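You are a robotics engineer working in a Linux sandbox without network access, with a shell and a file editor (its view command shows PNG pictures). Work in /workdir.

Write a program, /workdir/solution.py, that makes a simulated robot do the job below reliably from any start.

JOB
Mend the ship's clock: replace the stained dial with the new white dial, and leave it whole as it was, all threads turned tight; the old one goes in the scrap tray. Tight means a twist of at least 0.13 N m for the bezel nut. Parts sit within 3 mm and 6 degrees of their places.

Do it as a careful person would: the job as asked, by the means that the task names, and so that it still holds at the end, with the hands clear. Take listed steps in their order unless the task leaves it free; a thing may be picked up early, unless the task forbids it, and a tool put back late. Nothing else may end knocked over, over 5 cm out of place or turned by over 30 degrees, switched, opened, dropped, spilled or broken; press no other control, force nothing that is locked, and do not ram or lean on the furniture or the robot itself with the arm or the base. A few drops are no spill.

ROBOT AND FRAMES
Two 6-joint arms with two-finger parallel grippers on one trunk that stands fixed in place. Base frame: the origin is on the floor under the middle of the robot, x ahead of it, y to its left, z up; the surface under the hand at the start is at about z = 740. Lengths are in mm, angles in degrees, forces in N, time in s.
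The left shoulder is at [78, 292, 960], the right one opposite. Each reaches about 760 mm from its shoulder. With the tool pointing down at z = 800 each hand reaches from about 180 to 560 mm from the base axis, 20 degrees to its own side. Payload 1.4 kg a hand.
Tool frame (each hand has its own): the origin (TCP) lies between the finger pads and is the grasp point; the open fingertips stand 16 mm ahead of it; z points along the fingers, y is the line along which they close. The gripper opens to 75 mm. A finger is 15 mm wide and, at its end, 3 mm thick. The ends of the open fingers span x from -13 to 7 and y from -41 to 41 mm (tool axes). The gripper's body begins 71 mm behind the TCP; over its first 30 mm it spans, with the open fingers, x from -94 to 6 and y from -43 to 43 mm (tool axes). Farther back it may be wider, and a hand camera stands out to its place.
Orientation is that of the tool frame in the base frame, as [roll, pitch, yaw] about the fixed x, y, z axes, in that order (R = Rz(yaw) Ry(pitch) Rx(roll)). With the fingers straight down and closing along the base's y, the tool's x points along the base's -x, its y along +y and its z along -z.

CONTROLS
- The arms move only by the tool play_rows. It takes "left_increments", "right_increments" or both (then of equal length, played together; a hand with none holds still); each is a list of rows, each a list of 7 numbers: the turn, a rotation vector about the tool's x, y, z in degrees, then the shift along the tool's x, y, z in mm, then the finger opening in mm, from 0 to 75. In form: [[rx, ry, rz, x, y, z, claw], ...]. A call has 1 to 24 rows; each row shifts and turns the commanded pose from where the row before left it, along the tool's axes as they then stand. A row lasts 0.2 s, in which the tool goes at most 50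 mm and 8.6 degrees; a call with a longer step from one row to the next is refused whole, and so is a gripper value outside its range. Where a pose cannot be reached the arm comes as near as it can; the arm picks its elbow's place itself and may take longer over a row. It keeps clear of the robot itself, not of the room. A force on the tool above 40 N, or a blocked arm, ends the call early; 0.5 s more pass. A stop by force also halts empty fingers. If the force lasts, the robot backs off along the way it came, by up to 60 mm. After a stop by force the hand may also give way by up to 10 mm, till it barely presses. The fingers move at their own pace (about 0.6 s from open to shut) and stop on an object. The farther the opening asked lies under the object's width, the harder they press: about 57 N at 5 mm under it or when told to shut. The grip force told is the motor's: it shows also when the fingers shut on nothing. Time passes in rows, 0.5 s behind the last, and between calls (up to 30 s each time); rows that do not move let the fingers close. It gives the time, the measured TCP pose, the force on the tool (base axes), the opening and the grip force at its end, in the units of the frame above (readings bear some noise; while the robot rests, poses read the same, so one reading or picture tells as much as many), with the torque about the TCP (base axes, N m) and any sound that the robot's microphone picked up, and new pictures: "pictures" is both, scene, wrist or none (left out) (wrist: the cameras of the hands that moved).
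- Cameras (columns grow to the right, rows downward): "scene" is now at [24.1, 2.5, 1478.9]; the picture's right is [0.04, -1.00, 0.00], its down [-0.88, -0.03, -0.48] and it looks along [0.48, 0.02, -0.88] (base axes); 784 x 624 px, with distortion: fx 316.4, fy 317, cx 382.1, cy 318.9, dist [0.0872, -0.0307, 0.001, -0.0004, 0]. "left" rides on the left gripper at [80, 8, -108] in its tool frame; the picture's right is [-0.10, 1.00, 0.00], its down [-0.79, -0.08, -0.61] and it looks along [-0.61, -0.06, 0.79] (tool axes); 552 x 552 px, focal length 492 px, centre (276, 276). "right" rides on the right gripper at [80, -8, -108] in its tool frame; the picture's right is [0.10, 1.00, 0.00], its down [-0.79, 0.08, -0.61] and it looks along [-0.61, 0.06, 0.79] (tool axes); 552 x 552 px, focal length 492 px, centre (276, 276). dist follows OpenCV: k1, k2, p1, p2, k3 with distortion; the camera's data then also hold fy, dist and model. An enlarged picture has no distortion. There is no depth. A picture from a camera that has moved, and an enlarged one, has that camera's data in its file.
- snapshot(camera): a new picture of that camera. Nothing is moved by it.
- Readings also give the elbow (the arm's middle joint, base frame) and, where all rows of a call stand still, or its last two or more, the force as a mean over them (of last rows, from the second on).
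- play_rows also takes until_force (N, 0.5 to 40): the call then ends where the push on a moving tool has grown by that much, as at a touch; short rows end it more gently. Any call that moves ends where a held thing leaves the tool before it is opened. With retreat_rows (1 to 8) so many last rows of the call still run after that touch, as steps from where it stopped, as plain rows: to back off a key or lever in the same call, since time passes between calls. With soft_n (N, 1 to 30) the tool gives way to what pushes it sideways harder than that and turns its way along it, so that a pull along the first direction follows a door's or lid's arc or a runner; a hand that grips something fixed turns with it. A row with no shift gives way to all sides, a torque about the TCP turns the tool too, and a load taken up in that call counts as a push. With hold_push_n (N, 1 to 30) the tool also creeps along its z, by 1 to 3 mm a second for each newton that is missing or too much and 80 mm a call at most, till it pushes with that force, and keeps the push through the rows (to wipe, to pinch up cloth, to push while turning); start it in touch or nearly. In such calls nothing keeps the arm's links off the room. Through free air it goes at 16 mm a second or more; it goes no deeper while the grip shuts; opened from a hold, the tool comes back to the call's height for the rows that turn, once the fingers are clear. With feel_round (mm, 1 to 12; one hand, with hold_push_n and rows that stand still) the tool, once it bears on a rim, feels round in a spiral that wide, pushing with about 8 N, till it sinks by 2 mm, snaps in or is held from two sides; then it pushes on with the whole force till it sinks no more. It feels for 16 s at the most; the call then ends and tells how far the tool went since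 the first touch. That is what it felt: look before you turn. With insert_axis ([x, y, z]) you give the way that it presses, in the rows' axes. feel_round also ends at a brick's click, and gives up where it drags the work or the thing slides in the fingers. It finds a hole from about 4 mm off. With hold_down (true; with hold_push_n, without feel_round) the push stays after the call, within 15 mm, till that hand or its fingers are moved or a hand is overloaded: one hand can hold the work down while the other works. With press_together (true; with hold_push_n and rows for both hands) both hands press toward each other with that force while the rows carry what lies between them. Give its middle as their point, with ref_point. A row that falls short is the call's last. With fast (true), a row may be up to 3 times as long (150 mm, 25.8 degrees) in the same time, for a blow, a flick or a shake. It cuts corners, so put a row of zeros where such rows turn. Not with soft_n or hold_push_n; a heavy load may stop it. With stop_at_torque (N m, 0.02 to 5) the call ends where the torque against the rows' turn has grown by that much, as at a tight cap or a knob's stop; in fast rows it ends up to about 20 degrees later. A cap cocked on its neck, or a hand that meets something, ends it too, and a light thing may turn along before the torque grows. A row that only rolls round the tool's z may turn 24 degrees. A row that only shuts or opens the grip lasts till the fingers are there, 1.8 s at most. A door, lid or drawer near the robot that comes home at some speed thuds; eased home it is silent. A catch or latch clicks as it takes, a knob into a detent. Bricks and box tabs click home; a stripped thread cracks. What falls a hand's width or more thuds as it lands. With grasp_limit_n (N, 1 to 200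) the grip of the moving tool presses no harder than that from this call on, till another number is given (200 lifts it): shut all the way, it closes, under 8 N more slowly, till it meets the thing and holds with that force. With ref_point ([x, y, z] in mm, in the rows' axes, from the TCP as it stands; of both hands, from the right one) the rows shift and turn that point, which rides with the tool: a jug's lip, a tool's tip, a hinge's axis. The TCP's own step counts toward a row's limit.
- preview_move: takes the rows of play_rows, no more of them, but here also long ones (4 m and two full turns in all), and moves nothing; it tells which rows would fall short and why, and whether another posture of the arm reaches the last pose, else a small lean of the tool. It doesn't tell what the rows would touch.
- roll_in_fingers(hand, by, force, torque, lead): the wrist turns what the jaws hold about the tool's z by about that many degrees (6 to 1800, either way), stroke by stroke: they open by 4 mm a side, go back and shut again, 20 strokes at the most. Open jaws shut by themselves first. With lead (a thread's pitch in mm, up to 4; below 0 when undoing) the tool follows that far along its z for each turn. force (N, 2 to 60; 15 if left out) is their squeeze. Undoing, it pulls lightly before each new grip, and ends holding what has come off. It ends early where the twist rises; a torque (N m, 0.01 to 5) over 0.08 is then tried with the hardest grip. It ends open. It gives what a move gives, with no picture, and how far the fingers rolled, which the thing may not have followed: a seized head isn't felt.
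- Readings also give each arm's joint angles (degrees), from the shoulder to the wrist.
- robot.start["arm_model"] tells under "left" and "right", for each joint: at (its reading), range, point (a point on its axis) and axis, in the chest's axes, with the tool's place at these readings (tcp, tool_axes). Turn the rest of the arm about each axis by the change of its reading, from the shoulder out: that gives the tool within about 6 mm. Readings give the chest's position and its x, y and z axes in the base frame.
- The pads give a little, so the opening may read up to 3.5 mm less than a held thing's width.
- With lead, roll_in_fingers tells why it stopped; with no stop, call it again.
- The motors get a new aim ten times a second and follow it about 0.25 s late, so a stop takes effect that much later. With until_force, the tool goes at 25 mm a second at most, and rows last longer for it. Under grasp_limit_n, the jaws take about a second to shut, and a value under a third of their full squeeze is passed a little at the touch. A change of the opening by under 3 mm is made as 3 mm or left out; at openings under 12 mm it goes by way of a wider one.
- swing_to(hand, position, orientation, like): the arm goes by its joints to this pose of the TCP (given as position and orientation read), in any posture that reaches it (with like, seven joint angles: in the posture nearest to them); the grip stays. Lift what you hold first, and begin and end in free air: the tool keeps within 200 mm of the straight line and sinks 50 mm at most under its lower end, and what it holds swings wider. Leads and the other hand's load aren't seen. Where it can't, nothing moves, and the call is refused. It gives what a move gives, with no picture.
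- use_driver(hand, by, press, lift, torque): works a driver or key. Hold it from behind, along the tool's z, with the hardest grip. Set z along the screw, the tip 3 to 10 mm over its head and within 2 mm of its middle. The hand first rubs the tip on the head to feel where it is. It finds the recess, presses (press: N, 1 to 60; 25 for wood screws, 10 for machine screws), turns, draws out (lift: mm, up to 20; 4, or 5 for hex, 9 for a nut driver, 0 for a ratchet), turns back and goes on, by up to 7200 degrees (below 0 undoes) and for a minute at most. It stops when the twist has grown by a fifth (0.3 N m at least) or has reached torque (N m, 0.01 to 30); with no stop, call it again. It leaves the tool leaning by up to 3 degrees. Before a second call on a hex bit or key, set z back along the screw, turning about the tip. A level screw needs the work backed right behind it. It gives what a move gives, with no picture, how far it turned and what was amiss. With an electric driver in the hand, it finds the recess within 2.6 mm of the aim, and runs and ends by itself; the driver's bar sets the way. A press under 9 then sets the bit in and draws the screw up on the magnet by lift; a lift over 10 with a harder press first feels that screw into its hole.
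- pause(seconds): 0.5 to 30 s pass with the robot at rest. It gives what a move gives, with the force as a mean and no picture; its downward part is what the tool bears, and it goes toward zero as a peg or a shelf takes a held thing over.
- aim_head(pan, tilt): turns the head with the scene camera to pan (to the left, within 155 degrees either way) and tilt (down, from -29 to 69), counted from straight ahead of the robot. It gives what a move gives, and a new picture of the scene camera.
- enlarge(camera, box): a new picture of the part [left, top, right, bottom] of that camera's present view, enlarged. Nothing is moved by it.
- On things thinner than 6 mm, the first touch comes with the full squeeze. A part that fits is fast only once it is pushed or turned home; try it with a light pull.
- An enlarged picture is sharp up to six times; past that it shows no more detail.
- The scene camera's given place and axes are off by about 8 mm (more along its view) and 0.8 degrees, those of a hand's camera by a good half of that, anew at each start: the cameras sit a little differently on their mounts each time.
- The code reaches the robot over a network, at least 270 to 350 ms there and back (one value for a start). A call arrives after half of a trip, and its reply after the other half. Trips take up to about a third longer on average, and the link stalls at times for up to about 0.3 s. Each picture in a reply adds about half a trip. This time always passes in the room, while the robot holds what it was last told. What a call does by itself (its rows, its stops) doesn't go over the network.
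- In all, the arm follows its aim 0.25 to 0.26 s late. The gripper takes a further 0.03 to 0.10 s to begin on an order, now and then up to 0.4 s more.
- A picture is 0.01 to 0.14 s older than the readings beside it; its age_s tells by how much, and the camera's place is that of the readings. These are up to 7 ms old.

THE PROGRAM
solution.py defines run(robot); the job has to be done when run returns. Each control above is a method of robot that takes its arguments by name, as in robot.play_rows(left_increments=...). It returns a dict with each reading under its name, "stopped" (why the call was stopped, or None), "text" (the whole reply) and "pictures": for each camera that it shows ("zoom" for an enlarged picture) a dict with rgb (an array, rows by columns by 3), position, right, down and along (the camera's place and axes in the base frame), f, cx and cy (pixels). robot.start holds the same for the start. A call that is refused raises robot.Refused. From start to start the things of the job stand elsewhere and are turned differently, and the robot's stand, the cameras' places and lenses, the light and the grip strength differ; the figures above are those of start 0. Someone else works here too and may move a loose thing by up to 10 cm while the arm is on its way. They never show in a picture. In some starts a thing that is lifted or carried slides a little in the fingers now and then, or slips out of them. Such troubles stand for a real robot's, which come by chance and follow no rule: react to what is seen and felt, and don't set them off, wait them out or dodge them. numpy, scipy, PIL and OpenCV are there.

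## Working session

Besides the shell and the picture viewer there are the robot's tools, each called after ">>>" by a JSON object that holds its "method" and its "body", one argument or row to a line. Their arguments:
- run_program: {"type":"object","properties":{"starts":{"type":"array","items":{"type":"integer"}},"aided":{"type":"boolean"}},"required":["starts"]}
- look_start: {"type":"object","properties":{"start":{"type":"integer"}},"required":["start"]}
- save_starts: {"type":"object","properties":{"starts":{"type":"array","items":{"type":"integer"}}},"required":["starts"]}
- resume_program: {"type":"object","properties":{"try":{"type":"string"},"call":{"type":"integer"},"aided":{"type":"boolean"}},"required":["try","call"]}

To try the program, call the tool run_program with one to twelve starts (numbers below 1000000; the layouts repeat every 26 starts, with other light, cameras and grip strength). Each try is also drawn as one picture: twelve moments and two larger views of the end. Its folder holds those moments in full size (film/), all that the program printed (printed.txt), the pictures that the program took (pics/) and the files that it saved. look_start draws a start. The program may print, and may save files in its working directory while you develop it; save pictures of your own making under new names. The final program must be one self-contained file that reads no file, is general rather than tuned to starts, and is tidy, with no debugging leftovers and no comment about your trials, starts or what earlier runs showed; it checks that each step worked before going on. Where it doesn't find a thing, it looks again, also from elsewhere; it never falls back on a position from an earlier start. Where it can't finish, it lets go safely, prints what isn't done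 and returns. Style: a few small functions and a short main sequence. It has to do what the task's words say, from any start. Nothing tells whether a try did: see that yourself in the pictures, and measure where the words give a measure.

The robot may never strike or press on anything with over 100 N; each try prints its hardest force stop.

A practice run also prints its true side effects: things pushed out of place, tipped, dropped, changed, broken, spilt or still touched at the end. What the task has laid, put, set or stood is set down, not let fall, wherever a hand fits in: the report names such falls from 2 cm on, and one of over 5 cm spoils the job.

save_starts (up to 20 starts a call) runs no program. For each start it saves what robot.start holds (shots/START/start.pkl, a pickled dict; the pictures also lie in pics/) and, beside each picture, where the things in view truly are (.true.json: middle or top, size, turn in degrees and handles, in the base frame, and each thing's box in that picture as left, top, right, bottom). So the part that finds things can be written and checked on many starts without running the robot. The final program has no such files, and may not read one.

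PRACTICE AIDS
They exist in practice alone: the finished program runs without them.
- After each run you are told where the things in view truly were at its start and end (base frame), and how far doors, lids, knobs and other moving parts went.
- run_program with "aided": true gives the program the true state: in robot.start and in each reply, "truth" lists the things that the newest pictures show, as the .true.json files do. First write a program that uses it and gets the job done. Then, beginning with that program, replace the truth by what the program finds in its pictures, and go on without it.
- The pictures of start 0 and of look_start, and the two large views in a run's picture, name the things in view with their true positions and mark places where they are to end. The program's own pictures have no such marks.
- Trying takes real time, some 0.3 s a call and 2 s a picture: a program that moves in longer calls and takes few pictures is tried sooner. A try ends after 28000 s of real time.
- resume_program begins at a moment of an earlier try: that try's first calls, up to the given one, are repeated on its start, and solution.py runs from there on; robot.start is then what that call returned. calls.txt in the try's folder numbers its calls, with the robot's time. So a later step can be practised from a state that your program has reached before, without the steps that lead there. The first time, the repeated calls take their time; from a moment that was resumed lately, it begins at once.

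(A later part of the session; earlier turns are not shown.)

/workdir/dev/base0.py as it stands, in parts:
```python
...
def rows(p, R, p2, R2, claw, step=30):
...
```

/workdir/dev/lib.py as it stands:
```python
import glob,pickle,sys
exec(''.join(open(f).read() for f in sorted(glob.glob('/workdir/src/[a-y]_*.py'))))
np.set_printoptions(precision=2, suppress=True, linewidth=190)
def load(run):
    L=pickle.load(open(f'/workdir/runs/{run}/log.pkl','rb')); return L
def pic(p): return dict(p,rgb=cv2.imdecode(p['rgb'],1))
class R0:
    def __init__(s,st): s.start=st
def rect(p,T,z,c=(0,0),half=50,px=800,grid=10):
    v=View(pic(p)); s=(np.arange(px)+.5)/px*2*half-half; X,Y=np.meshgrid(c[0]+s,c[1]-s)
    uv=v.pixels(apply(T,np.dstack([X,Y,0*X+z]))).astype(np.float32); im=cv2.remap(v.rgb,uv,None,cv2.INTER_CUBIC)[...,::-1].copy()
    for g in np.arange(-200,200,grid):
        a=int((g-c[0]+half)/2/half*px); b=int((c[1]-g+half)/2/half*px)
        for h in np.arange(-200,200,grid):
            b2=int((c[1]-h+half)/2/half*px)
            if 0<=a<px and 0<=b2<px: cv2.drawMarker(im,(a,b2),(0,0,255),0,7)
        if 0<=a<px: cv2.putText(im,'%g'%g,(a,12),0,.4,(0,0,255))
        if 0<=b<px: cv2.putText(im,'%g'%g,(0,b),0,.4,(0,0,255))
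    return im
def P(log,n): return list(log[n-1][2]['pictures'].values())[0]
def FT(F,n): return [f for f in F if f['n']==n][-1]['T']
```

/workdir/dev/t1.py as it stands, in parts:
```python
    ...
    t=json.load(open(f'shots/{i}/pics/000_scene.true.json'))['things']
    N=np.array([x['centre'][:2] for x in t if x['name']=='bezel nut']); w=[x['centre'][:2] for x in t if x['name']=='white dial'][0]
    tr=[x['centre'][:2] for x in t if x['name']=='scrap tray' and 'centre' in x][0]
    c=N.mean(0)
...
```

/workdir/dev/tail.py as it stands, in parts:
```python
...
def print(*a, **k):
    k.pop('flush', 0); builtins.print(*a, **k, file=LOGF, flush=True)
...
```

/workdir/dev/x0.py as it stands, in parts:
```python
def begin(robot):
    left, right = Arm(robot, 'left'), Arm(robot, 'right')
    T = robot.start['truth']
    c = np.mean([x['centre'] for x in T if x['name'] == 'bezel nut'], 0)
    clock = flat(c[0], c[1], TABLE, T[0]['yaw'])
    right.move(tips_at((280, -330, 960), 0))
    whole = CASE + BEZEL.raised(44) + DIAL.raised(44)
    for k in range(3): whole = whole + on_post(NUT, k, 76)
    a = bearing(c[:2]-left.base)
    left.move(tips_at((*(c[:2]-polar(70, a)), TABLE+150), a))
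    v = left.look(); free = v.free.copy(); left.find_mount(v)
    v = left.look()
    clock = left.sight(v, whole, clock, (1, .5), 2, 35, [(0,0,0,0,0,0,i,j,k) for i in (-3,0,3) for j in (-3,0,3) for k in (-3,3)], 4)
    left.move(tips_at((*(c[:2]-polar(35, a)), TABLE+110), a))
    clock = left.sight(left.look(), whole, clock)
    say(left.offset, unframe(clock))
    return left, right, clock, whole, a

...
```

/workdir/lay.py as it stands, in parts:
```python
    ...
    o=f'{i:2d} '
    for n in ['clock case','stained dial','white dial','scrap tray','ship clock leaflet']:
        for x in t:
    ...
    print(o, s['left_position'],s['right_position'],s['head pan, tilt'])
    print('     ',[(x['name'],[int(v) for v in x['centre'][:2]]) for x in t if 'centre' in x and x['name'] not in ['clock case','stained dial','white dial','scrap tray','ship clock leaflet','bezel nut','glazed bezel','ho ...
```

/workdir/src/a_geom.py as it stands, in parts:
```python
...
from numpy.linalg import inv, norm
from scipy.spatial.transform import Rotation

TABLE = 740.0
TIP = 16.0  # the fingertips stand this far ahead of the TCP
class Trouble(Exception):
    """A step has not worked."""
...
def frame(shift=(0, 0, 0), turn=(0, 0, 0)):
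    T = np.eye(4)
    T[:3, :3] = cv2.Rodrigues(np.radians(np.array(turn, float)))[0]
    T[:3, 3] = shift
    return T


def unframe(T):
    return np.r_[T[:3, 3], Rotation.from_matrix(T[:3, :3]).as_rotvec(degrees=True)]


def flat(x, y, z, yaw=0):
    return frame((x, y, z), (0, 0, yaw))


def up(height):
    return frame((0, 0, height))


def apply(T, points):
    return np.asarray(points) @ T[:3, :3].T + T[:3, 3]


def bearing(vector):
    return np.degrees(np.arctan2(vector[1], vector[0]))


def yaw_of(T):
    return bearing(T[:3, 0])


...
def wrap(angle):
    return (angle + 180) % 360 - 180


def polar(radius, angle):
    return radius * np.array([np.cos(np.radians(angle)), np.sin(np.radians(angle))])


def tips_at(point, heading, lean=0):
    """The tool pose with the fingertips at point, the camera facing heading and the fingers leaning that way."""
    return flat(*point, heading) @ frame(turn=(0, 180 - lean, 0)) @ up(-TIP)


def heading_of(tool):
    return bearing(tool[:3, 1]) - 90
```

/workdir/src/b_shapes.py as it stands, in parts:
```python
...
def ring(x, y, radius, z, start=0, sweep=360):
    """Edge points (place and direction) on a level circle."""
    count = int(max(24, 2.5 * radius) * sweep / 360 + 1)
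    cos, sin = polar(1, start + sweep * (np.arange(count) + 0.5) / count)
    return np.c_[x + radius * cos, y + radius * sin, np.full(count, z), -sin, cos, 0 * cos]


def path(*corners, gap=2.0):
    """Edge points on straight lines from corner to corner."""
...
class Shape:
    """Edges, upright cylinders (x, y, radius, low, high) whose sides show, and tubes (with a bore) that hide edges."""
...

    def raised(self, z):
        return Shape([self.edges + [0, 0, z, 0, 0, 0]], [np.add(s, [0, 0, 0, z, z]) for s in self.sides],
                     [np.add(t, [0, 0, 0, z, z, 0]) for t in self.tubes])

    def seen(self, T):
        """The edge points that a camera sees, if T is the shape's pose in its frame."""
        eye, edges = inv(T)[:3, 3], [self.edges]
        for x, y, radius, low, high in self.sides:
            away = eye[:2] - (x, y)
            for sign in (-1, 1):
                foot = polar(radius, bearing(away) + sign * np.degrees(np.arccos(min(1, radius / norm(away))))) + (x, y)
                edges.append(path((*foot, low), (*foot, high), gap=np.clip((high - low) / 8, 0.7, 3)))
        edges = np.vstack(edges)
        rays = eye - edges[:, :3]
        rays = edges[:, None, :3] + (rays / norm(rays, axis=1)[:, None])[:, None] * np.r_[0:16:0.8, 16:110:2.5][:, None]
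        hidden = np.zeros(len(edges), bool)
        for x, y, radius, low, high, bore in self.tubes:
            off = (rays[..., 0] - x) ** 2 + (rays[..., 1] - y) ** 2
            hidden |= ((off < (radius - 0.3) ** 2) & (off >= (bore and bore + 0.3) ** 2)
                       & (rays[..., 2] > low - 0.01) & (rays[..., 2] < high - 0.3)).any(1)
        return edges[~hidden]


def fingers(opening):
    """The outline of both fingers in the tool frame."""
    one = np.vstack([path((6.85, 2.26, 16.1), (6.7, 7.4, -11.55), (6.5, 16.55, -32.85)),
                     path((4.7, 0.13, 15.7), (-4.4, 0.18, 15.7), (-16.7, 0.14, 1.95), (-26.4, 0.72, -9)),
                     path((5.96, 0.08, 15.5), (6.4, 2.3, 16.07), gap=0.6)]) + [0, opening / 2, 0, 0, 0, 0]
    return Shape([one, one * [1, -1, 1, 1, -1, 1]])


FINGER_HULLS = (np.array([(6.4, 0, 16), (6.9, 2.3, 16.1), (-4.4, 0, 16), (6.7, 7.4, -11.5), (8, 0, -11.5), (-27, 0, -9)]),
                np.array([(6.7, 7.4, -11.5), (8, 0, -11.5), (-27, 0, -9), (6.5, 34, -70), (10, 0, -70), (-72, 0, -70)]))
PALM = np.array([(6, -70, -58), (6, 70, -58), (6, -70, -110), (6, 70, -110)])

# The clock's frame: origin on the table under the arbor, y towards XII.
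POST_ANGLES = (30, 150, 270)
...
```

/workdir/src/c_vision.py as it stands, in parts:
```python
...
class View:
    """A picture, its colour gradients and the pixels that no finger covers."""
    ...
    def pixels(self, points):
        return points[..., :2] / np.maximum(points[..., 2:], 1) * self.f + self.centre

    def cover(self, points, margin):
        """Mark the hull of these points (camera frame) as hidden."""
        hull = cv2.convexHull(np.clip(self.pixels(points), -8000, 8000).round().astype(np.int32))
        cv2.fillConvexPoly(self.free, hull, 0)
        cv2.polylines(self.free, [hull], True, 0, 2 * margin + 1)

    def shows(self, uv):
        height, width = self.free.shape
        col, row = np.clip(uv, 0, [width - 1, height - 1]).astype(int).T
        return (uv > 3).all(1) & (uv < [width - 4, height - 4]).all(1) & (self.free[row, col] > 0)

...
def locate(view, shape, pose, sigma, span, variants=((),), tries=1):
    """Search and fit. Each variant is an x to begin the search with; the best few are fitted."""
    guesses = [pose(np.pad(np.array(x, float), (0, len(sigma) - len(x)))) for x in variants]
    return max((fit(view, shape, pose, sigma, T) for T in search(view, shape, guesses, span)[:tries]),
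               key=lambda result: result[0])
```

View /workdir/tmp/a.png

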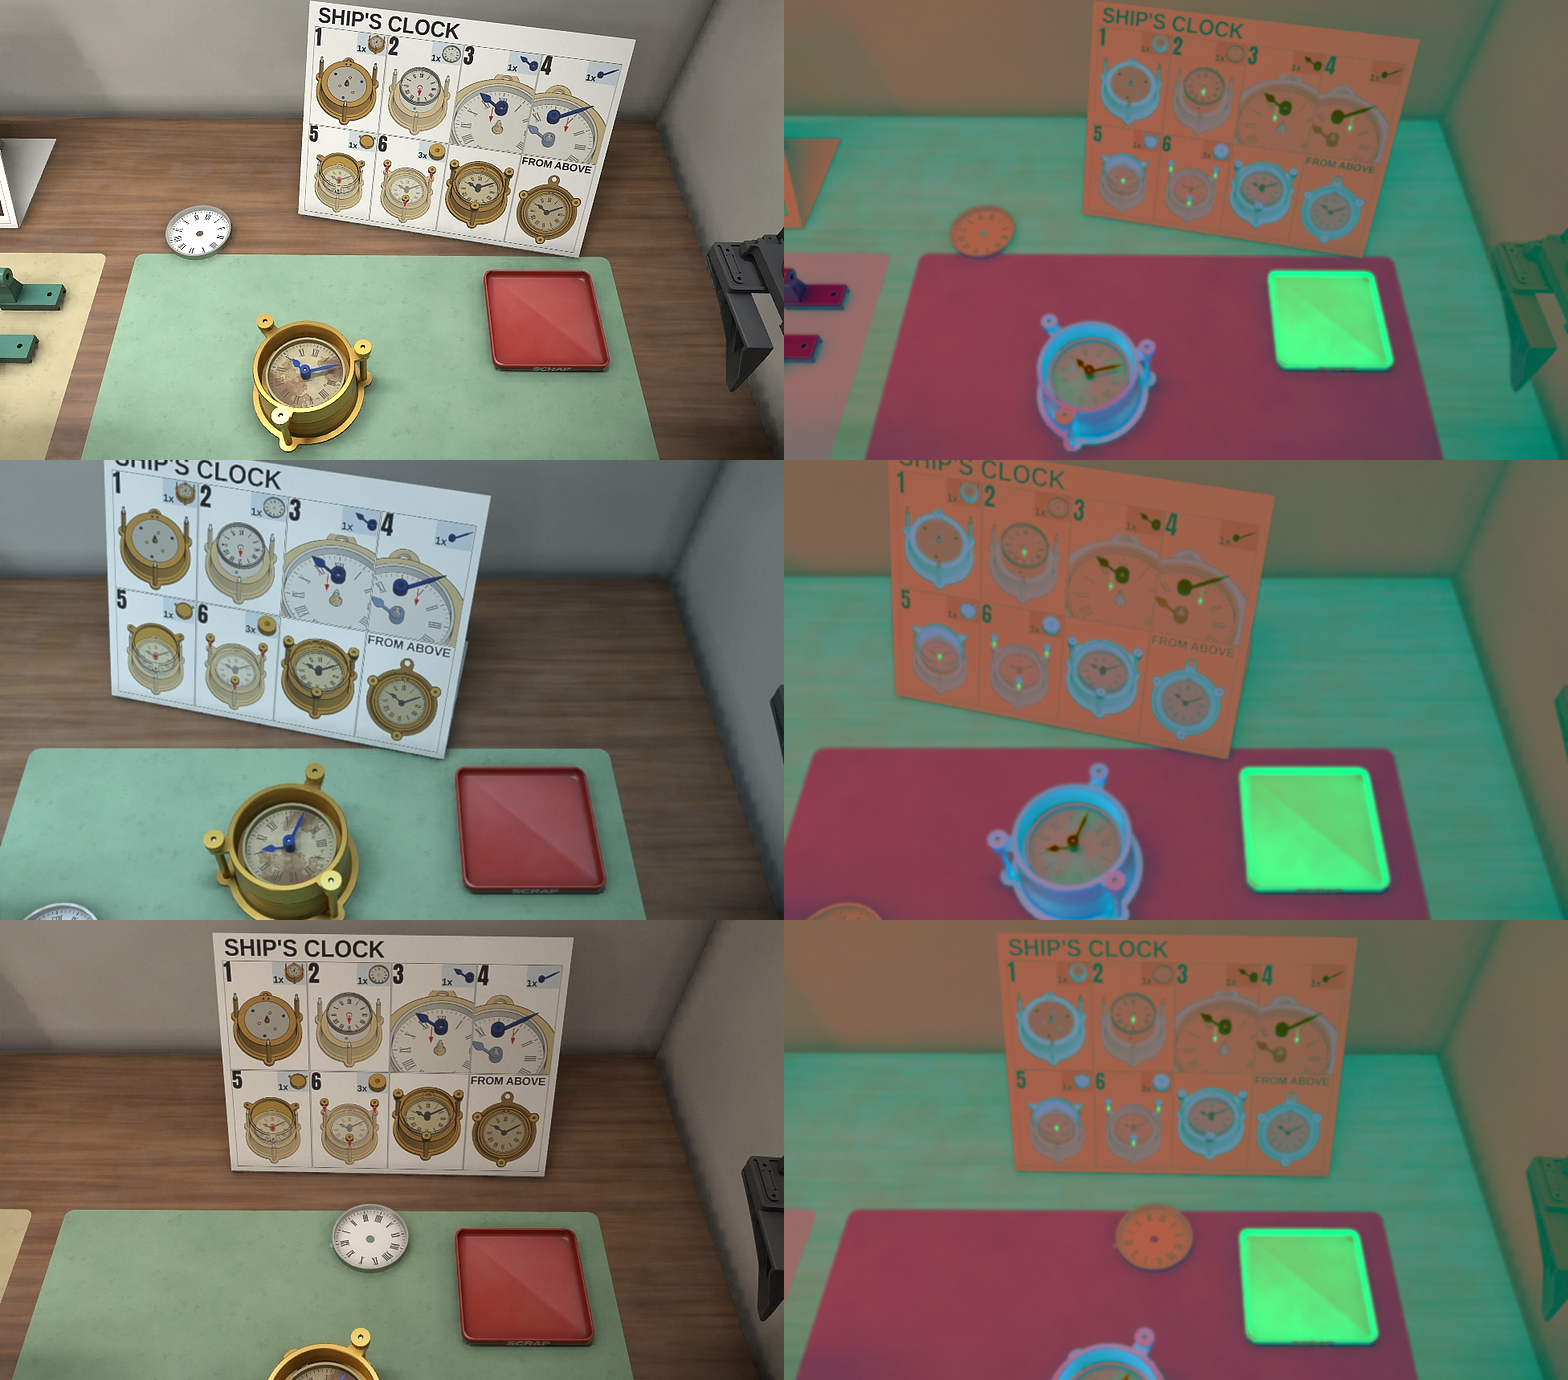

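```bash
cd /workdir; cp -r src tmp/src_old; python - <<'E'
s=open('src/b_shapes.py').read()
a=s.index("    def raised(self"); b=s.index("    def seen(self")
s=s[:a]+'''    def placed(self, T):
        def shifted(x, y, radius, low, high, *bore):
            x, y, z = apply(T, (x, y, 0))
            return (x, y, radius, low + z, high + z, *bore)
        edges = np.c_[apply(T, self.edges[:, :3]), self.edges[:, 3:] @ T[:3, :3].T]
        return Shape([edges], [shifted(*s) for s in self.sides], [shifted(*t) for t in self.tubes])

    def behind(self, other):
        return Shape([self.edges], self.sides, self.tubes + other.tubes)

    def holds(self, points, margin):
        """Which points lie in the tubes, widened by margin."""
        inside = np.zeros(points.shape[:-1], bool)
        for x, y, radius, low, high, bore in self.tubes:
            off = (points[..., 0] - x) ** 2 + (points[..., 1] - y) ** 2
            inside |= ((off < (radius + margin) ** 2) & (off >= (bore and max(0, bore - margin)) ** 2)
                       & (points[..., 2] > low - 0.01) & (points[..., 2] < high - 0.3))
        return inside

'''+s[b:]
a=s.index("        hidden = np.zeros"); b=s.index("def fingers")
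s=s[:a]+"        return edges[~self.holds(rays, -0.3).any(1)]\n\n\n"+s[b:]
a=s.index("# The clock's frame")
s=s[:a]+'''

def hand_points(opening):
    """Points all over the fingers, the body, the camera and its line of sight, in the tool frame."""
    points = [(x, side * (opening / 2 + y), TIP - h) for h in range(0, 110, 5) for x in np.arange(7, -8 - 0.9 * h, -6)
              for y in (0, 2.5 + 0.3 * h) for side in (-1, 1)]
    points += [(x, y, -80) for x in range(20, 111, 15) for y in (-30, 0, 30)]
    return np.array(points + [(80 * k, 0, TIP - 124 * k) for k in np.arange(0.2, 1, 0.05)])


def clock_hand(height, bore, *blade):
    """A hand along x: its hub, and a blade with these corners (length, half width)."""
    outline = [path(*[(x, side * y, 1.2) for x, y in blade], gap=0.8) for side in (-1, 1)]
    return Shape([ring(0, 0, 5.9, height), ring(0, 0, bore, height), *outline], [(0, 0, 6, 1, height)], [(0, 0, 6, 0, height, 0)])


# The clock's frame: origin on the table under the arbor, y towards XII. A part's origin is under its middle.
POST_ANGLES = (30, 150, 270)
POSTS = [polar(71, a) for a in POST_ANGLES]
CASE = Shape([ring(0, 0, 70.2, 3.8, a + 10, 100) for a in POST_ANGLES]
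             + [ring(*p, 11.1, 3.8, a - 80, 160) for p, a in zip(POSTS, POST_ANGLES)]
             + [ring(0, 82.7, 10, 3.8, -30, 240), ring(0, 82.7, 5, 3.8)],
             [(0, 0, 60, 10, 43)] + [(*p, 4.05, 8, 68) for p in POSTS],
             [(0, 0, 69.3, 0, 3.5, 0), (0, 0, 59.8, 0, 44, 0), (0, 82.7, 9.5, 0, 3.5, 5.5)]
             + [tube for p in POSTS for tube in ((*p, 4.1, 0, 70, 0), (*p, 2.4, 70, 86, 0))])
DIAL = Shape([ring(0, 0, 48, 11.3), ring(0, 0, 44.9, 10.8), ring(0, 0, 5.25, 1.5)], [],
             [(0, 0, 48, 0, 11, 45), (0, 0, 48, 0, 1.5, 5.3)])
HOUR = clock_hand(9, 3.6, (6, 1.3), (14, 1.3), (17.5, 4), (20, 3.8), (29, 0))
MINUTE = clock_hand(8, 2.3, (6, 1.3), (25, 1.8), (40, 0))
BEZEL = Shape([ring(0, 0, 59.9, 30.7), ring(0, 0, 53.4, 30.8), ring(0, 0, 60.05, 1.2)]
              + [ring(*p, 9, 31.7, a - 90, 180) for p, a in zip(POSTS, POST_ANGLES)], [(0, 0, 60, 2, 30)],
              [(0, 0, 59.8, 0, 30.7, 53.5)] + [(*(k * p), 8.5, 26, 31.5, 0) for p in POSTS for k in (0.88, 1)])
NUT = Shape([ring(0, 0, 9.9, 12.7), ring(0, 0, 2.4, 13)], [], [(0, 0, 9.7, 0, 12.5, 0)])
TRAY = Shape([path((-60, y, 16), (60, y, 16)) for y in (69.5, 74.5)], [], [(x, 72, 5, 0, 16, 0) for x in range(-72, 72, 9)])
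TRAY = sum((TRAY.placed(flat(0, 0, 0, a)) for a in (90, 180, 270)), TRAY)


'''
open('src/b_shapes.py','w').write(s)

s=open('src/c_vision.py').read()
s=s.rstrip()+'''


def dial_turn(view, T, widest):
    """By how much, up to widest, the dial's numerals and ticks are turned from its pose T (camera frame)."""
    angles = np.arange(1440) / 4

    def ink(radii):
        uv = view.pixels(apply(T, np.array([np.c_[polar(r, angles).T, 0 * angles + 1.5] for r in radii])))
        light = cv2.remap(view.colour[..., 0], uv.astype(np.float32), None, cv2.INTER_LINEAR).mean(0)
        dark = (maximum_filter1d(light, 90, mode='wrap') - light) * (shown := view.shows(uv.reshape(-1, 2)).reshape(len(radii), -1).all(0))
        return (dark - dark.sum() / max(1, shown.sum())) * shown

    widths = np.array([2.2, 4.4, 6.5, 8.7, 4, 6.2, 8.3, 10.5, 6.2, 4, 6.2, 8.3])
    numerals = (abs(wrap(angles[:, None] - 60 + 30 * np.arange(12))) < 0.8 * widths).any(1)
    turns, dark = np.arange(-widest, widest, 0.25), ink(np.arange(29, 37))
    turn = turns[np.argmax([np.roll(numerals, int(4 * t)) @ dark for t in turns])]
    return turn + np.angle(ink(np.arange(41.3, 43.3, 0.5)) @ np.exp(60j * np.radians(angles - turn)), deg=True) / 60


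'''
open('src/c_vision.py','w').write(s)

s=open('src/a_geom.py').read()
s=s.replace("from scipy.spatial","from scipy.ndimage import maximum_filter1d\nfrom scipy.optimize import lsq_linear\nfrom scipy.spatial")
open('src/a_geom.py','w').write(s)
E
cat > src/d_arm.py <<'E'
# ---------------------------------------------------------------- an arm

JOINTS = [0, 1, 3, 4, 5, 6]
PLAY = 0.15  # the first joint trails its motor by up to this angle
SAFE = TABLE + 140  # with the fingertips this high, they and their load clear everything
SHELF = (168, 868)  # the robot keeps its hands out of the space behind this x and under this z
BULK = np.array([(x, y, z) for y in (-46, 46) for x, z in [(7, 16), (7, -90), *np.linspace((-7, 0), (-94, -71), 15), (-7, 16)]]
                + [(90, 0, -75), (115, 0, -100)])


class Arm:
    """One arm, moved in true poses: its readings are corrected by joint offsets that come from pictures."""

    def __init__(self, robot, side):
        self.robot, self.side = robot, side
        model, chest = robot.start['arm_model'][side], frame(robot.start['chest position'])
        chest[:3, :3] = np.array(robot.start['chest axes']).T
        self.zero, self.limits = np.array(model['at'])[JOINTS], np.array(model['range'])[JOINTS]
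        self.pivots = apply(chest, model['point'])[JOINTS]
        self.axes = np.array([chest[:3, :3] @ model['axis'][j] / norm(model['axis'][j]) for j in JOINTS])
        self.tool = chest @ frame(model['tcp'], Rotation.from_matrix(np.array(model['tool_axes']).T).as_rotvec(degrees=True))
        self.base = self.pivots[0, :2]
        self.offset, self.way, self.lag, self.q, self.claw = np.zeros(6), np.zeros(6), 0.0, self.zero, 75.0
        self.note(robot.start)
        self.aim, self.rows = self.read, []
        self.lens = View(robot.start['pictures'][side])
        self.mount = inv(self.read) @ self.lens.camera

    def forward(self, q):
        return self.chain(q)[0]

    def chain(self, q, point=(0, 0, 0)):
        """The tool's pose, and how a degree of each joint shifts a point in its frame (mm) and turns it (quarter degrees)."""
        T, axes, pivots = np.eye(4), [], []
        for axis, pivot, angle in zip(self.axes, self.pivots, q - self.zero):
            axes.append(T[:3, :3] @ axis)
            pivots.append(apply(T, pivot))
            step = frame(turn=axis * angle)
            step[:3, 3] = pivot - step[:3, :3] @ pivot
            T = T @ step
        T = T @ self.tool
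        return T, np.vstack([np.radians(np.cross(axes, apply(T, point) - pivots)).T, 4 * np.array(axes).T])

    def outward(self, point):
        return bearing(point[:2] - self.base)

    def inverse(self, T, q=None):
        """The joint angles for a pose, and how far they miss it."""
        if q is None:
            q = np.array([self.outward(T[:, 3]) * self.axes[0, 2], 35, 85, 55, 90, 0])
            q[5] = wrap(heading_of(T) - heading_of(self.forward(q))) * np.sign(self.axes[5, 2])
        for _ in range(20):
            now, J = self.chain(q)
            miss = np.r_[T[:3, 3] - now[:3, 3], 4 * unframe(T @ inv(now))[3:]]
            if norm(miss) < 0.01:
                break
            step = np.linalg.solve(J.T @ J + 0.01 * np.eye(6), J.T @ miss)
            q = q + step * min(1, 15 / abs(step).max())
        return q, norm(miss)

    def room(self, T):
        """What is left at this pose, in degrees to a joint's end or mm to the robot's shelf; below 0 it is out of reach."""
        if norm(T[:2, 3] - self.base) > 640:
            return -99
        q, miss = self.inverse(T)
        q = q - self.offset
        shelf = (apply(self.forward(q), BULK)[:, [0, 2]] - SHELF).max(1).min()
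        return -miss if miss > 0.5 else min((q - self.limits[:, 0]).min(), (self.limits[:, 1] - q).min(), q[2] - 28, shelf)

    def note(self, reply):
        self.reply, self.width = reply, reply[self.side + '_width']
        turn = Rotation.from_euler('xyz', reply[self.side + '_orientation'], degrees=True)
        self.read = frame(reply[self.side + '_position'], turn.as_rotvec(degrees=True))
        q = self.inverse(self.read, np.array(reply[self.side + '_joint angles'])[JOINTS])[0]
        self.lag, self.q = np.clip(self.lag + self.q[0] - q[0], -PLAY, PLAY), q

    def pose(self, change=0):
        return self.forward(self.q + self.offset + [self.lag, 0, 0, 0, 0, 0] + change)

    def aimed(self):
        return self.inverse(self.aim, self.q)[0]

    def queue(self, q1, shares, straight=True):
        """Add rows from the present aim to these joint angles, one for each share of the way."""
        q0, a, b = self.aimed(), self.aim[:3, 3], self.forward(q1)[:3, 3]
        for share in shares:
            T = self.forward(q0 + (q1 - q0) * share)
            if straight:
                T[:3, 3] = a + (b - a) * share
            step = unframe(inv(self.aim) @ T).tolist()
            self.rows.append([*step[3:], *step[:3], float(self.claw)])
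            self.aim = T
        self.way = np.where(abs(q1 - q0) > 0.04, np.sign(q1 - q0), self.way)

    def toward(self, T, speed=40.0, turn=8.0, straight=True):
        """Add rows to a true pose, of at most speed mm and turn degrees each."""
        q0, q1 = self.aimed(), self.inverse(T)[0] - self.offset
        poses = [self.forward(q0 + (q1 - q0) * k / 4) for k in range(5)]
        steps = np.array([unframe(inv(a) @ b) for a, b in zip(poses, poses[1:])])
        count = int(4 * max(norm(steps[:, :3], axis=1).max() / speed, norm(steps[:, 3:], axis=1).max() / turn)) + 1
        self.queue(q1, np.arange(1, count + 1) / count, straight)

    def wait(self, count=1, claw=None):
        self.claw = self.claw if claw is None else claw
        self.rows += [[0, 0, 0, 0, 0, 0, float(self.claw)]] * count

    def play(self, **options):
        """Play the rows that have been added; tells whether they all ran."""
        rows, self.rows = self.rows, []
        for first in range(0, len(rows), 24):
            self.note(self.robot.play_rows(**{self.side + '_increments': rows[first:first + 24]}, **options))
            if self.reply['stopped'] or 'out of reach' in self.reply['text']:
                self.aim = self.read
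                return False
        return True

    def go(self, **options):
        if not self.play(**options):
            raise Trouble(self.reply['stopped'] or 'a pose was out of reach')

    def move(self, T, speed=25.0):
        self.toward(T, speed)
        self.wait()
        self.go()

    def aloft(self, T):
        """T raised to the safe height, and drawn in as far as the arm's reach asks."""
        T = up(max(0, SAFE - apply(T, (0, 0, TIP))[2])) @ T
        inward = flat(*polar(-8, self.outward(T[:, 3])), 0)
        return next((far for far in (np.linalg.matrix_power(inward, k) @ T for k in range(16)) if self.room(far) > 2), T)

    def travel(self, T):
        """Up, across and down to T."""
        self.toward(self.aloft(self.forward(self.aimed() + self.offset)), 30)
        self.toward(self.aloft(T), straight=False)
        self.move(T, 30)

    def ease(self, T, point=(0, 0, TIP)):
        """A short, slow step that brings a point of the tool to its place at T.

        Friction would swallow the order of a big joint that turns back, so these only go on as they last went.
        """
        now, J = self.pose(), self.chain(self.q + self.offset, point)[1]
        miss = np.r_[apply(T, point) - apply(now, point), 4 * unframe(T @ inv(now))[3:]]
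        weight = np.array([5, 5, 1, 0.4, 0.4, 0.6])
        way = self.way * [1, 1, 1, 1, 0, 0] * (norm(miss[:2]) < 5)
        bounds = np.where(way > 0, 0, -np.inf), np.where(way < 0, 0, np.inf)
        step = lsq_linear(J * weight[:, None], miss * weight, bounds, 'bvls').x
        self.queue(self.aimed() + step, np.sin(np.radians([18, 36, 54, 72, 90])))
        self.go()

    def grip(self, claw, **options):
        self.wait(2, claw)
        self.go(**options)
        return self.width

    def look(self, point=None, size=0):
        """A new picture; with a point, an enlarged one of size mm around it."""
        if point is None:
            view = View(self.robot.snapshot(camera=self.side)['pictures'][self.side])
        else:
            point, full = apply(inv(self.pose() @ self.mount), point), len(self.lens.rgb)
            side = int(np.clip(size * self.lens.f / point[2], full / 5, full))
            left, top = np.clip(self.lens.pixels(point) - side / 2, 0, full - side).astype(int).tolist()
            view = View(self.robot.enlarge(camera=self.side, box=[left, top, left + side, top + side])['pictures']['zoom'])
        margin = int(2 + 2 * view.f / self.lens.f)
        for sign in (-1, 1):
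            for hull in FINGER_HULLS:
                view.cover(apply(inv(self.mount), (hull + [0, self.width / 2, 0]) * [1, sign, 1]), margin)
        view.cover(apply(inv(self.mount), PALM), margin)
        return view

    def find_mount(self):
        """Measure how the camera sits on the hand from the outline of the fingers."""
        view = View(self.robot.snapshot(camera=self.side)['pictures'][self.side])
        given = inv(view.camera) @ self.read
        quality, x = locate(view, fingers(self.width), lambda x: frame(x[:3], x[3:]) @ given, [6, 6, 8, 0.4, 0.4, 0.4], 12,
                            [(0, 0, z) for z in range(-16, 17, 4)], 2)
        self.mount = inv(frame(x[:3], x[3:]) @ given)
        return quality

    def sight(self, view, shape, place, loose=(0.3, 0.2), drift=0.3, span=6, variants=((),), tries=1):
        """Fit a thing that lies level near place (give or take loose: mm, degrees), and the joint offsets with it."""
        def moved(x):
            return place @ flat(x[1], x[2], 0, x[0])
        quality, x = locate(view, shape, lambda x: inv(self.pose(x[3:]) @ self.mount) @ moved(x),
                            [loose[1], loose[0], loose[0]] + [drift] * 6, span, variants, tries)
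        if quality < 0.6:
            return None
        self.offset = self.offset + x[3:]
        return moved(x)

    def find(self, view, shape, guess, loose, span, turns=(0,)):
        """Fit a thing near guess, give or take loose: mm sideways, mm in height, degrees of tilt and degrees of turn."""
        def moved(x):
            return guess @ flat(*x[1:4], x[0]) @ frame(turn=(*x[4:], 0))
        eye = inv(self.pose() @ self.mount)
        quality, x = locate(view, shape, lambda x: eye @ moved(x), np.array(loose)[[3, 0, 0, 1, 2, 2]], span,
                            [(turn,) for turn in turns], min(3, len(turns)))
        return moved(x) if quality > 0.6 else None


E
cat > src/e_table.py <<'E'
# ---------------------------------------------------------------- the table, as the scene camera sees it

CELL = 2.0
PLAN = np.stack(np.meshgrid(np.arange(150, 850, CELL), np.arange(-450, 600, CELL), TABLE, indexing='ij'), -1)[:, :, 0]
WOOD, WHITE, RED = (0.8, 0.38), (0.34, -0.1), (1.65, 0.42)  # tints, counted from the mat's


def near(pose, radius):
    return norm(PLAN[..., :2] - pose[:2, 3], axis=2) < radius


def margin_of(mask):
    return CELL * cv2.distanceTransform(np.pad(mask, 1).astype(np.uint8), cv2.DIST_L2, 5)[1:-1, 1:-1]


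def blobs(mask):
    """The convex hull, as a mask, of each patch of a mask; the largest first."""
    outlines = cv2.findContours(mask.astype(np.uint8), cv2.RETR_EXTERNAL, cv2.CHAIN_APPROX_SIMPLE)[0]
    for hull in sorted(map(cv2.convexHull, outlines), key=cv2.contourArea, reverse=True)[:30]:
        yield cv2.fillConvexPoly(np.zeros(mask.shape, np.uint8), hull, 1) > 0


class Survey:
    """A plan of the table's colours."""

    def __init__(self, robot):
        self.view = View(robot.enlarge(camera='scene', box=[162, 160, 622, 500])['pictures']['zoom'])
        self.eye = inv(self.view.camera)
        uv = self.view.pixels(apply(self.eye, PLAN)).astype(np.float32)
        colour = cv2.remap(self.view.colour, uv, None, cv2.INTER_LINEAR, borderMode=cv2.BORDER_REPLICATE)
        tint = colour - np.median(colour[colour[..., 1] < np.percentile(colour[..., 1], 10) + 0.15], 0)
        self.mat, wood, self.red, grey = (norm(tint[..., 1:] - shade, axis=2) < width
                                          for shade, width in (((0, 0), 0.19), (WOOD, 0.17), (RED, 0.6), (WHITE, 0.15)))
        self.white, self.things = grey & (tint[..., 0] > 0), ~self.mat & ~wood
        self.area = next(blobs(self.mat))
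        self.brass = self.area & (tint[..., 2] > 0.2) & ~self.red & ~wood
        leaflets = [blob for blob in blobs(self.white & ~self.area) if blob.sum() * CELL ** 2 > 15000]
        self.leaflets = sum(leaflets, np.zeros_like(self.mat))
        self.slope = TABLE + 3 * (margin_of(self.leaflets) - margin_of(~self.leaflets) + 10)

    def disc(self, mask, radius, clear):
        """The place on the table where a mask best fills a disc, and leaves a band empty from clear on."""
        off = CELL * np.hypot(*np.ogrid[-70:71, -70:71])
        inner, band = off < radius, (off > clear) & (off < clear + 15)
        score = cv2.filter2D(mask.astype(np.float32), -1, inner / inner.sum() - band / band.sum(), borderType=cv2.BORDER_CONSTANT)
        if score.max() < 0.25:
            raise Trouble('a thing is not in sight')
        return flat(*PLAN[score > 0.97 * score.max()].mean(0))

    def find(self, shape, guess, turns, span):
        def moved(x):
            return guess @ flat(x[1], x[2], 0, x[0])
        return moved(locate(self.view, shape, lambda x: self.eye @ moved(x), [200, 50, 50], span, [(t,) for t in turns], 3)[1])

    def blueness(self, points):
        col, row = self.view.pixels(apply(self.eye, points)).round().astype(int).T
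        return -self.view.colour[row, col, 2].mean()

    def hits_leaflet(self, points):
        cells = np.clip((points[:, :2] - PLAN[0, 0, :2]) / CELL, 0, np.array(self.mat.shape) - 1).astype(int)
        return (self.slope[tuple(cells.T)] > points[:, 2]).any()


E
cat > src/f_job.py <<'E'
# ---------------------------------------------------------------- the parts

class Part:
    """A loose thing. Its pose is None while it sits at home in the clock."""

    def __init__(self, name, shape, size, home=None, rise=0, width=0, grips=()):
        self.name, self.shape, self.size, self.home, self.pose = name, shape, size, home, None
        self.rise = rise  # this far over its home it meets the studs or the arbor
        self.width, self.opening = width, width + 11
        self.places = grips  # for the fingertips: x, y, z, heading
        self.arm = self.held = None

    def grips(self, lean):
        return [tips_at((x, y, z + lean / 12), heading, lean) for x, y, z, heading in self.places]


def make_parts():
    by_rim = [(*polar(46.5, a), 3.5, a + side) for a in range(0, 360, 10) if abs(a - 90) > 15 for side in (-90, 90)]
    by_wall = [(*polar(56.7, a + side * off), 26, a + side * (off + 90)) for a in POST_ANGLES for side in (-1, 1) for off in (30, 45)]
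    by_hub, by_knurl = [(0, 0, 2.5, a) for a in (0, 180)], [(0, 0, 3.5, a) for a in range(0, 360, 20)]
    return ([Part(name, DIAL, 52, up(44), 19, 3, by_rim) for name in ('stained dial', 'white dial')]
            + [Part('hour hand', HOUR, 30, flat(0, 0, 47, 145), 16, 12, by_hub),
               Part('minute hand', MINUTE, 41, flat(0, 0, 56, 30), 7, 12, by_hub),
               Part('bezel', BEZEL, 80, up(44), 16, 6.5, by_wall)]
            + [Part('bezel nut', NUT, 10, flat(*post, 76), 10, 19, by_knurl) for post in POSTS])


PITCH = 0.8
LEANS = (0, 8, 16, 24, 32)


class Bench:
    """The clock, its parts and the tray, and the ways to handle them."""

    def __init__(self, robot):
        self.robot, self.arms = robot, [Arm(robot, side) for side in ('left', 'right')]
        self.parts, self.tray = make_parts(), Part('scrap tray', TRAY, 105)
        self.old, self.new, self.hour, self.minute, self.bezel, *self.nuts = self.parts
        self.clock = self.table = None

    # ------------------------------------------------------------ knowing where things are

    def pose(self, part):
        return self.clock @ part.home if part.pose is None else part.pose

    def outline(self):
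        return sum((part.shape.placed(part.home) for part in self.parts if part.pose is None), CASE)

    def loose(self, but=None):
        return [part for part in (*self.parts, self.tray) if part.pose is not None and part is not but]

    def retire(self, but=None):
        """Take the arms out of the way."""
        for arm in self.arms:
            rest = tips_at((280, 370 * np.sign(arm.base[1]), 975), 0)
            if arm is not but and norm(arm.pose()[:3, 3] - rest[:3, 3]) > 40:
                arm.travel(rest)

    def survey(self):
        self.retire()
        self.table = Survey(self.robot)
        return self.table

    def begin(self):
        """Find the things, and fit each arm to the clock."""
        self.retire()
        self.robot.aim_head(pan=0, tilt=55)
        table = self.survey()
        self.tray.pose = table.find(TRAY, table.disc(table.red, 65, 110), range(0, 90, 10), 20)
        self.new.pose = table.find(DIAL, table.disc(table.white & ~table.leaflets, 40, 56), [0], 15)
        clock = table.find(self.outline(), table.disc(table.brass, 80, 120), range(0, 120, 8), 45)
        blades = np.vstack([apply(hand.home, np.linspace((8, 0, 1), (28, 0, 1))) for hand in (self.hour, self.minute)])
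        self.clock = max((clock @ flat(0, 0, 0, a) for a in (0, 120, 240)), key=lambda T: table.blueness(apply(T, blades)))
        for arm, loose in zip(sorted(self.arms, key=lambda arm: norm(arm.base - clock[:2, 3])), ((8, 2), (0.5, 0.3))):
            self.meet(arm, loose)

    def meet(self, arm, loose):
        self.retire(arm)
        out, wrist = arm.outward(self.clock[:, 3]), [(0,) * 6 + (i, j, k) for i in (-3, 0, 3) for j in (-3, 0, 3) for k in (-3, 3)]
        for turn in (0, 30, -30):
            arm.claw = 75
            arm.travel(arm.aloft(tips_at((*(self.clock[:2, 3] - polar(60, out + turn)), SAFE), out + turn, 5)))
            if arm.find_mount() > 0.8:
                clock = arm.sight(arm.look(), self.outline(), self.clock, loose, 2, 45, wrist, 4)
                if clock is not None:
                    self.clock = clock
                    return
        raise Trouble('the clock is not where the scene camera saw it')

    def watch(self, arm, view=None, load=None):
        """Look at the clock, past what the arm carries."""
        view, shape = view or arm.look(), self.outline()
        if load:
            shape = shape.behind(load.shape.placed(inv(self.clock) @ arm.pose() @ load.held))
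        clock = arm.sight(view, shape, self.clock)
        if clock is None:
            clock = arm.sight(view, shape, self.clock, (20, 20), 0.3, 30, [(a,) for a in range(-25, 26, 5)], 3)
        if clock is None:
            raise Trouble('the clock is not in its place')
        self.clock = clock

    def spy(self, arm, part, span):
        """Look at a thing that lies on the table."""
        view = arm.look(apply(part.pose, part.shape.middle), 2.2 * (part.size + span))
        turns = {HOUR: range(-180, 180, 15), MINUTE: range(-180, 180, 10), BEZEL: range(-60, 60, 8), TRAY: range(-45, 45, 8)}
        pose = arm.find(view, part.shape, part.pose, (span, 0.1 + part.size / 25, 0.5, 60), span, turns.get(part.shape, [0]) if span > 10 else [0])
        if pose is None:
            raise Trouble(f'the {part.name} is not in its place')
        if part is self.new:
            pose = pose @ flat(0, 0, 0, dial_turn(view, inv(arm.pose() @ arm.mount) @ pose, 180 if span > 10 else 10))
        part.pose = pose

    def inspect(self, part):
        """Look at how a part sits in the fingers; returns the picture."""
        arm = part.arm
        guess = arm.pose() @ part.held
        view = arm.look(apply(guess, part.shape.middle), 2 * part.size + 25)
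        pose = arm.find(view, part.shape, guess, (2, 1, 4, 4) if part.size > 45 else (2, 0.5, 1, 4), 6)
        if pose is None or abs(arm.width - part.width) > 3:
            raise Trouble(f'the {part.name} is not in the fingers')
        if part is self.new:
            pose = pose @ flat(0, 0, 0, dial_turn(view, inv(arm.pose() @ arm.mount) @ pose, 20))
        part.held, part.pose = inv(arm.pose()) @ pose, pose
        return view

    # ------------------------------------------------------------ planning

    def allows(self, arm, part, tool, spare):
        """Whether the arm can bring its hand to this pose from above, with something to spare."""
        points = apply(tool, hand_points(part.opening))
        others = [other.shape.placed(self.pose(other)) for other in (*self.parts, self.tray) if other is not part]
        return (not sum(others, CASE.placed(self.clock)).holds(points, 1.5 + spare / 4).any() and not self.table.hits_leaflet(points)
                and min(arm.room(tool), arm.room(up(part.rise + 20) @ tool)) > spare)

    def plan(self, part, goals, arms=None, leans=LEANS):
        """An arm, a grip and one of goals(arm, grip), such that it can take the part from where it is to there."""
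        start = self.pose(part)
        for spare in (12, 3):
            for lean in leans:
                options = [(arm, grip) for arm in arms or self.arms for grip in part.grips(lean)]
                for arm, grip in sorted(options, key=lambda option: strain(option[0], start @ option[1])):
                    if self.allows(arm, part, start @ grip, spare):
                        for goal in goals(arm, grip):
                            if self.allows(arm, part, goal @ grip, spare):
                                return arm, grip, goal
        return None

    def spots(self, part, close_to):
        """Goals on the free mat."""
        free = self.table.mat & self.table.area & (PLAN[..., 0] > 185) & ~near(self.clock, 95)
        for other in self.loose(part):
            free &= ~near(other.pose, other.size + (15 if other is self.new else 0))
        room, places = margin_of(free)[::8, ::8], PLAN[::8, ::8]
        fits = room > part.size + 14
        places, costs = places[fits], norm(places[fits][:, :2] - close_to[:2], axis=1) + (room[fits] if part.size < 45 else 0)

        def goals(arm, grip):
            reach = norm(places[:, :2] - arm.base, axis=1)
            for place in places[np.argsort(costs + 5 * np.maximum(0, abs(reach - 360) - 80))[:60:4]]:
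                yield from turned(flat(*place), arm, grip, (0, 45, -45))
        return goals

    # ------------------------------------------------------------ handling

    def take(self, arm, part, grip):
        """Close the fingers on a part."""
        self.retire(arm)
        arm.claw = part.opening
        arm.travel(up(part.rise + 20) @ self.pose(part) @ grip)
        for span, heights in ((25, (14,)), (5, (6, 0))):
            self.watch(arm) if part.pose is None else self.spy(arm, part, span)
            for height in heights:
                arm.ease(up(height) @ self.pose(part) @ grip)
        before = self.pose(part)
        if abs(arm.grip(0) - part.width) > 3:
            raise Trouble(f'the fingers have missed the {part.name}')
        part.arm, part.held = arm, inv(arm.pose()) @ before
        part.held[1, 3] = inv(grip)[1, 3]

    def lift(self, part):
        arm, part.pose = part.arm, self.pose(part)
        arm.move(up(part.rise + 15) @ arm.pose(), 5)
        self.inspect(part)

    def release(self, part):
        """Take the pressure off, open and rise."""
        arm = part.arm
        part.pose = arm.pose() @ part.held
        arm.toward(up(-1) @ arm.pose())
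        arm.wait(2)
        arm.grip(part.opening)
        part.arm = None
        arm.move(up(20) @ arm.pose(), 8)

    def lay(self, part, goal):
        """Set a part down at goal."""
        arm = part.arm
        arm.travel(up(25) @ goal @ inv(part.held))
        self.inspect(part)
        if part is self.old and norm(goal[:2, 3] - self.tray.pose[:2, 3]) < 30:
            before = self.tray.pose
            self.spy(arm, self.tray, 30)
            goal = frame(self.tray.pose[:3, 3] - before[:3, 3]) @ goal
        arm.ease(up(6) @ goal @ inv(part.held), part.held[:3, 3])
        arm.move(up(-7) @ goal @ inv(part.held), 3)
        self.release(part)
        self.spy(arm, part, 8)


def strain(arm, tool):
    """How awkward a pose is for an arm."""
    return abs(wrap(heading_of(tool) - arm.outward(tool[:, 3]))) + max(0, norm(tool[:2, 3] - arm.base) - 400)


def turned(place, arm, grip, rolls):
    """The poses at a place in which a grip faces outward from the arm, give or take each of rolls."""
    return [flat(*place[:3, 3], arm.outward(place[:, 3]) + roll - heading_of(grip)) for roll in rolls]


E
cat > tmp/r.py <<'E'
exec(open('dev/lib.py').read())
import time
S=pickle.load(open('tmp/scenes.pkl','rb'))
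class Rb:
    def __init__(s,k): s.k=k; s.start=pickle.load(open(f'shots/{k}/start.pkl','rb'))
    def aim_head(s,**k): pass
    def enlarge(s,**k):
        p=pic(S[s.k][0]); K=np.array([[p['f'],0,p['cx']-.5],[0,p['fy'],p['cy']-.5],[0,0,1]]); l,t,r,b=k['box']; z=784/(r-l)
        K2=np.array([[p['f']*z,0,(p['cx']-l)*z-.5],[0,p['f']*z,(p['cy']-t)*z-.5],[0,0,1]])
        m=cv2.initUndistortRectifyMap(K,np.array(p['dist']),None,K2,(784,int((b-t)*z)),cv2.CV_32FC1)
        return dict(pictures=dict(zoom=dict(p,rgb=cv2.remap(p['rgb'],*m,cv2.INTER_CUBIC),f=K2[0,0],cx=K2[0,2]+.5,cy=K2[1,2]+.5)))
Bench.retire=lambda s,but=None:None; Bench.meet=lambda s,*a:None
def bench(k):
    b=Bench(Rb(k)); b.begin(); return b
if __name__=='__main__':
  ims=[]
  for k in sorted(S):
    t0=time.time(); b=bench(k); T={x['name']:x for x in S[k][2] if 'centre' in x}; c=np.mean([x['centre'] for x in S[k][2] if x['name']=='bezel nut'],0)
    print(k,'clock',b.clock[:2,3]-c[:2],'%.1f'%wrap(yaw_of(b.clock)-T['clock case']['yaw']),'dial',b.new.pose[:2,3]-T['white dial']['centre'][:2],'tray',b.tray.pose[:2,3]-T['scrap tray']['centre'][:2],'%.1f'%((yaw_of(b.tray.pose)-T['scrap tray']['yaw']+45)%90-45),'%.1fs'%(time.time()-t0))
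    t=b.table; im=np.dstack([t.leaflets*150+t.white*100,t.mat*120+t.brass*250+t.white*100,t.red*255+t.brass*200+t.things*50]).astype(np.uint8)[::-1,::-1]; ims.append(cv2.resize(im,None,fx=.66,fy=.66,interpolation=cv2.INTER_AREA))
  while len(ims)%5: ims.append(ims[0]*0)
  cv2.imwrite('tmp/a.png',np.vstack([np.hstack(ims[i:i+5]) for i in range(0,len(ims),5)]))
E
cp tmp/r.py dev/offline.py; python tmp/r.py
```

```text
0 clock [-5.53  1.99] -0.6 dial [-7.56  0.11] tray [-12.48   7.2 ] -0.1 1.0s
1 clock [ 3.15 -7.24] 0.7 dial [-1.19 -8.8 ] tray [ 0.94 -7.32] 0.5 1.0s
2 clock [-10.66  11.57] -25.6 dial [-11.63  16.27] tray [-14.34  13.38] -0.1 0.9s
3 clock [-6.65 -6.88] -18.2 dial [-8.87  4.29] tray [-4.13  2.18] 0.3 0.9s
4 clock [2.02 3.7 ] 10.1 dial [-1.19  4.13] tray [-0.57  4.82] -0.4 0.9s
5 clock [ 9.27 -9.6 ] -0.1 dial [ 12.62 -14.73] tray [ 3.3 -5.6] -0.6 0.9s
6 clock [ -9.47 -12.21] 0.1 dial [-13.11 -19.82] tray [-12.27 -21.77] -0.1 0.9s
7 clock [-7.02 -1.15] -0.5 dial [-8.15  1.59] tray [-11.96  -5.27] -0.1 1.0s
8 clock [-4.22 -9.48] -18.4 dial [ -0.48 -10.34] tray [-3.3 -6.9] 0.3 1.0s
9 clock [ -6.24 -10.11] -22.7 dial [-2.02 -5.23] tray [-12.84   3.9 ] -0.2 1.0s
10 clock [2.53 4.29] -0.3 dial [4.37 5.77] tray [-3.9  12.52] -0.7 1.0s
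11 clock [ 0.7 -0.2] -20.5 dial [-1.86 -1.75] tray [-1.13 -1.17] -0.1 1.0s
12 clock [-15.14  -5.97] -11.8 dial [-11.89 -10.98] tray [-28.16  -1.96] -1.4 1.0s
13 clock [-12.98  -3.08] 1.6 dial [-16.36  -5.97] tray [-12.18  -3.22] 1.2 1.0s
14 clock [-11.86   6.7 ] -14.2 dial [-12.43   3.17] tray [-16.72   6.42] -0.3 1.0s
16 clock [-2.93  1.74] 0.4 dial [-8.69  2.18] tray [-9.43  7.12] 0.1 1.0s
17 clock [ -1.47 -15.89] -142.1 dial [-1.98 -1.22] tray [-12.09   4.92] -0.7 1.0s
18 clock [12.83 16.09] -0.2 dial [13.3  16.02] tray [-0.06 27.04] 0.1 1.1s
19 clock [-11.74   1.98] 0.0 dial [-13.4   -0.16] tray [-18.28   3.13] 0.2 1.1s
20 clock [ 7.67 -5.6 ] -27.4 dial [9.13 0.79] tray [3.74 6.83] 0.2 1.0s
21 clock [-2.75  3.24] 0.3 dial [-4.58  1.31] tray [-5.6   7.28] 0.5 1.0s
22 clock [ 7.84 11.06] -7.1 dial [ 5.62 10.88] tray [ 5.74 15.19] 0.2 1.0s
```

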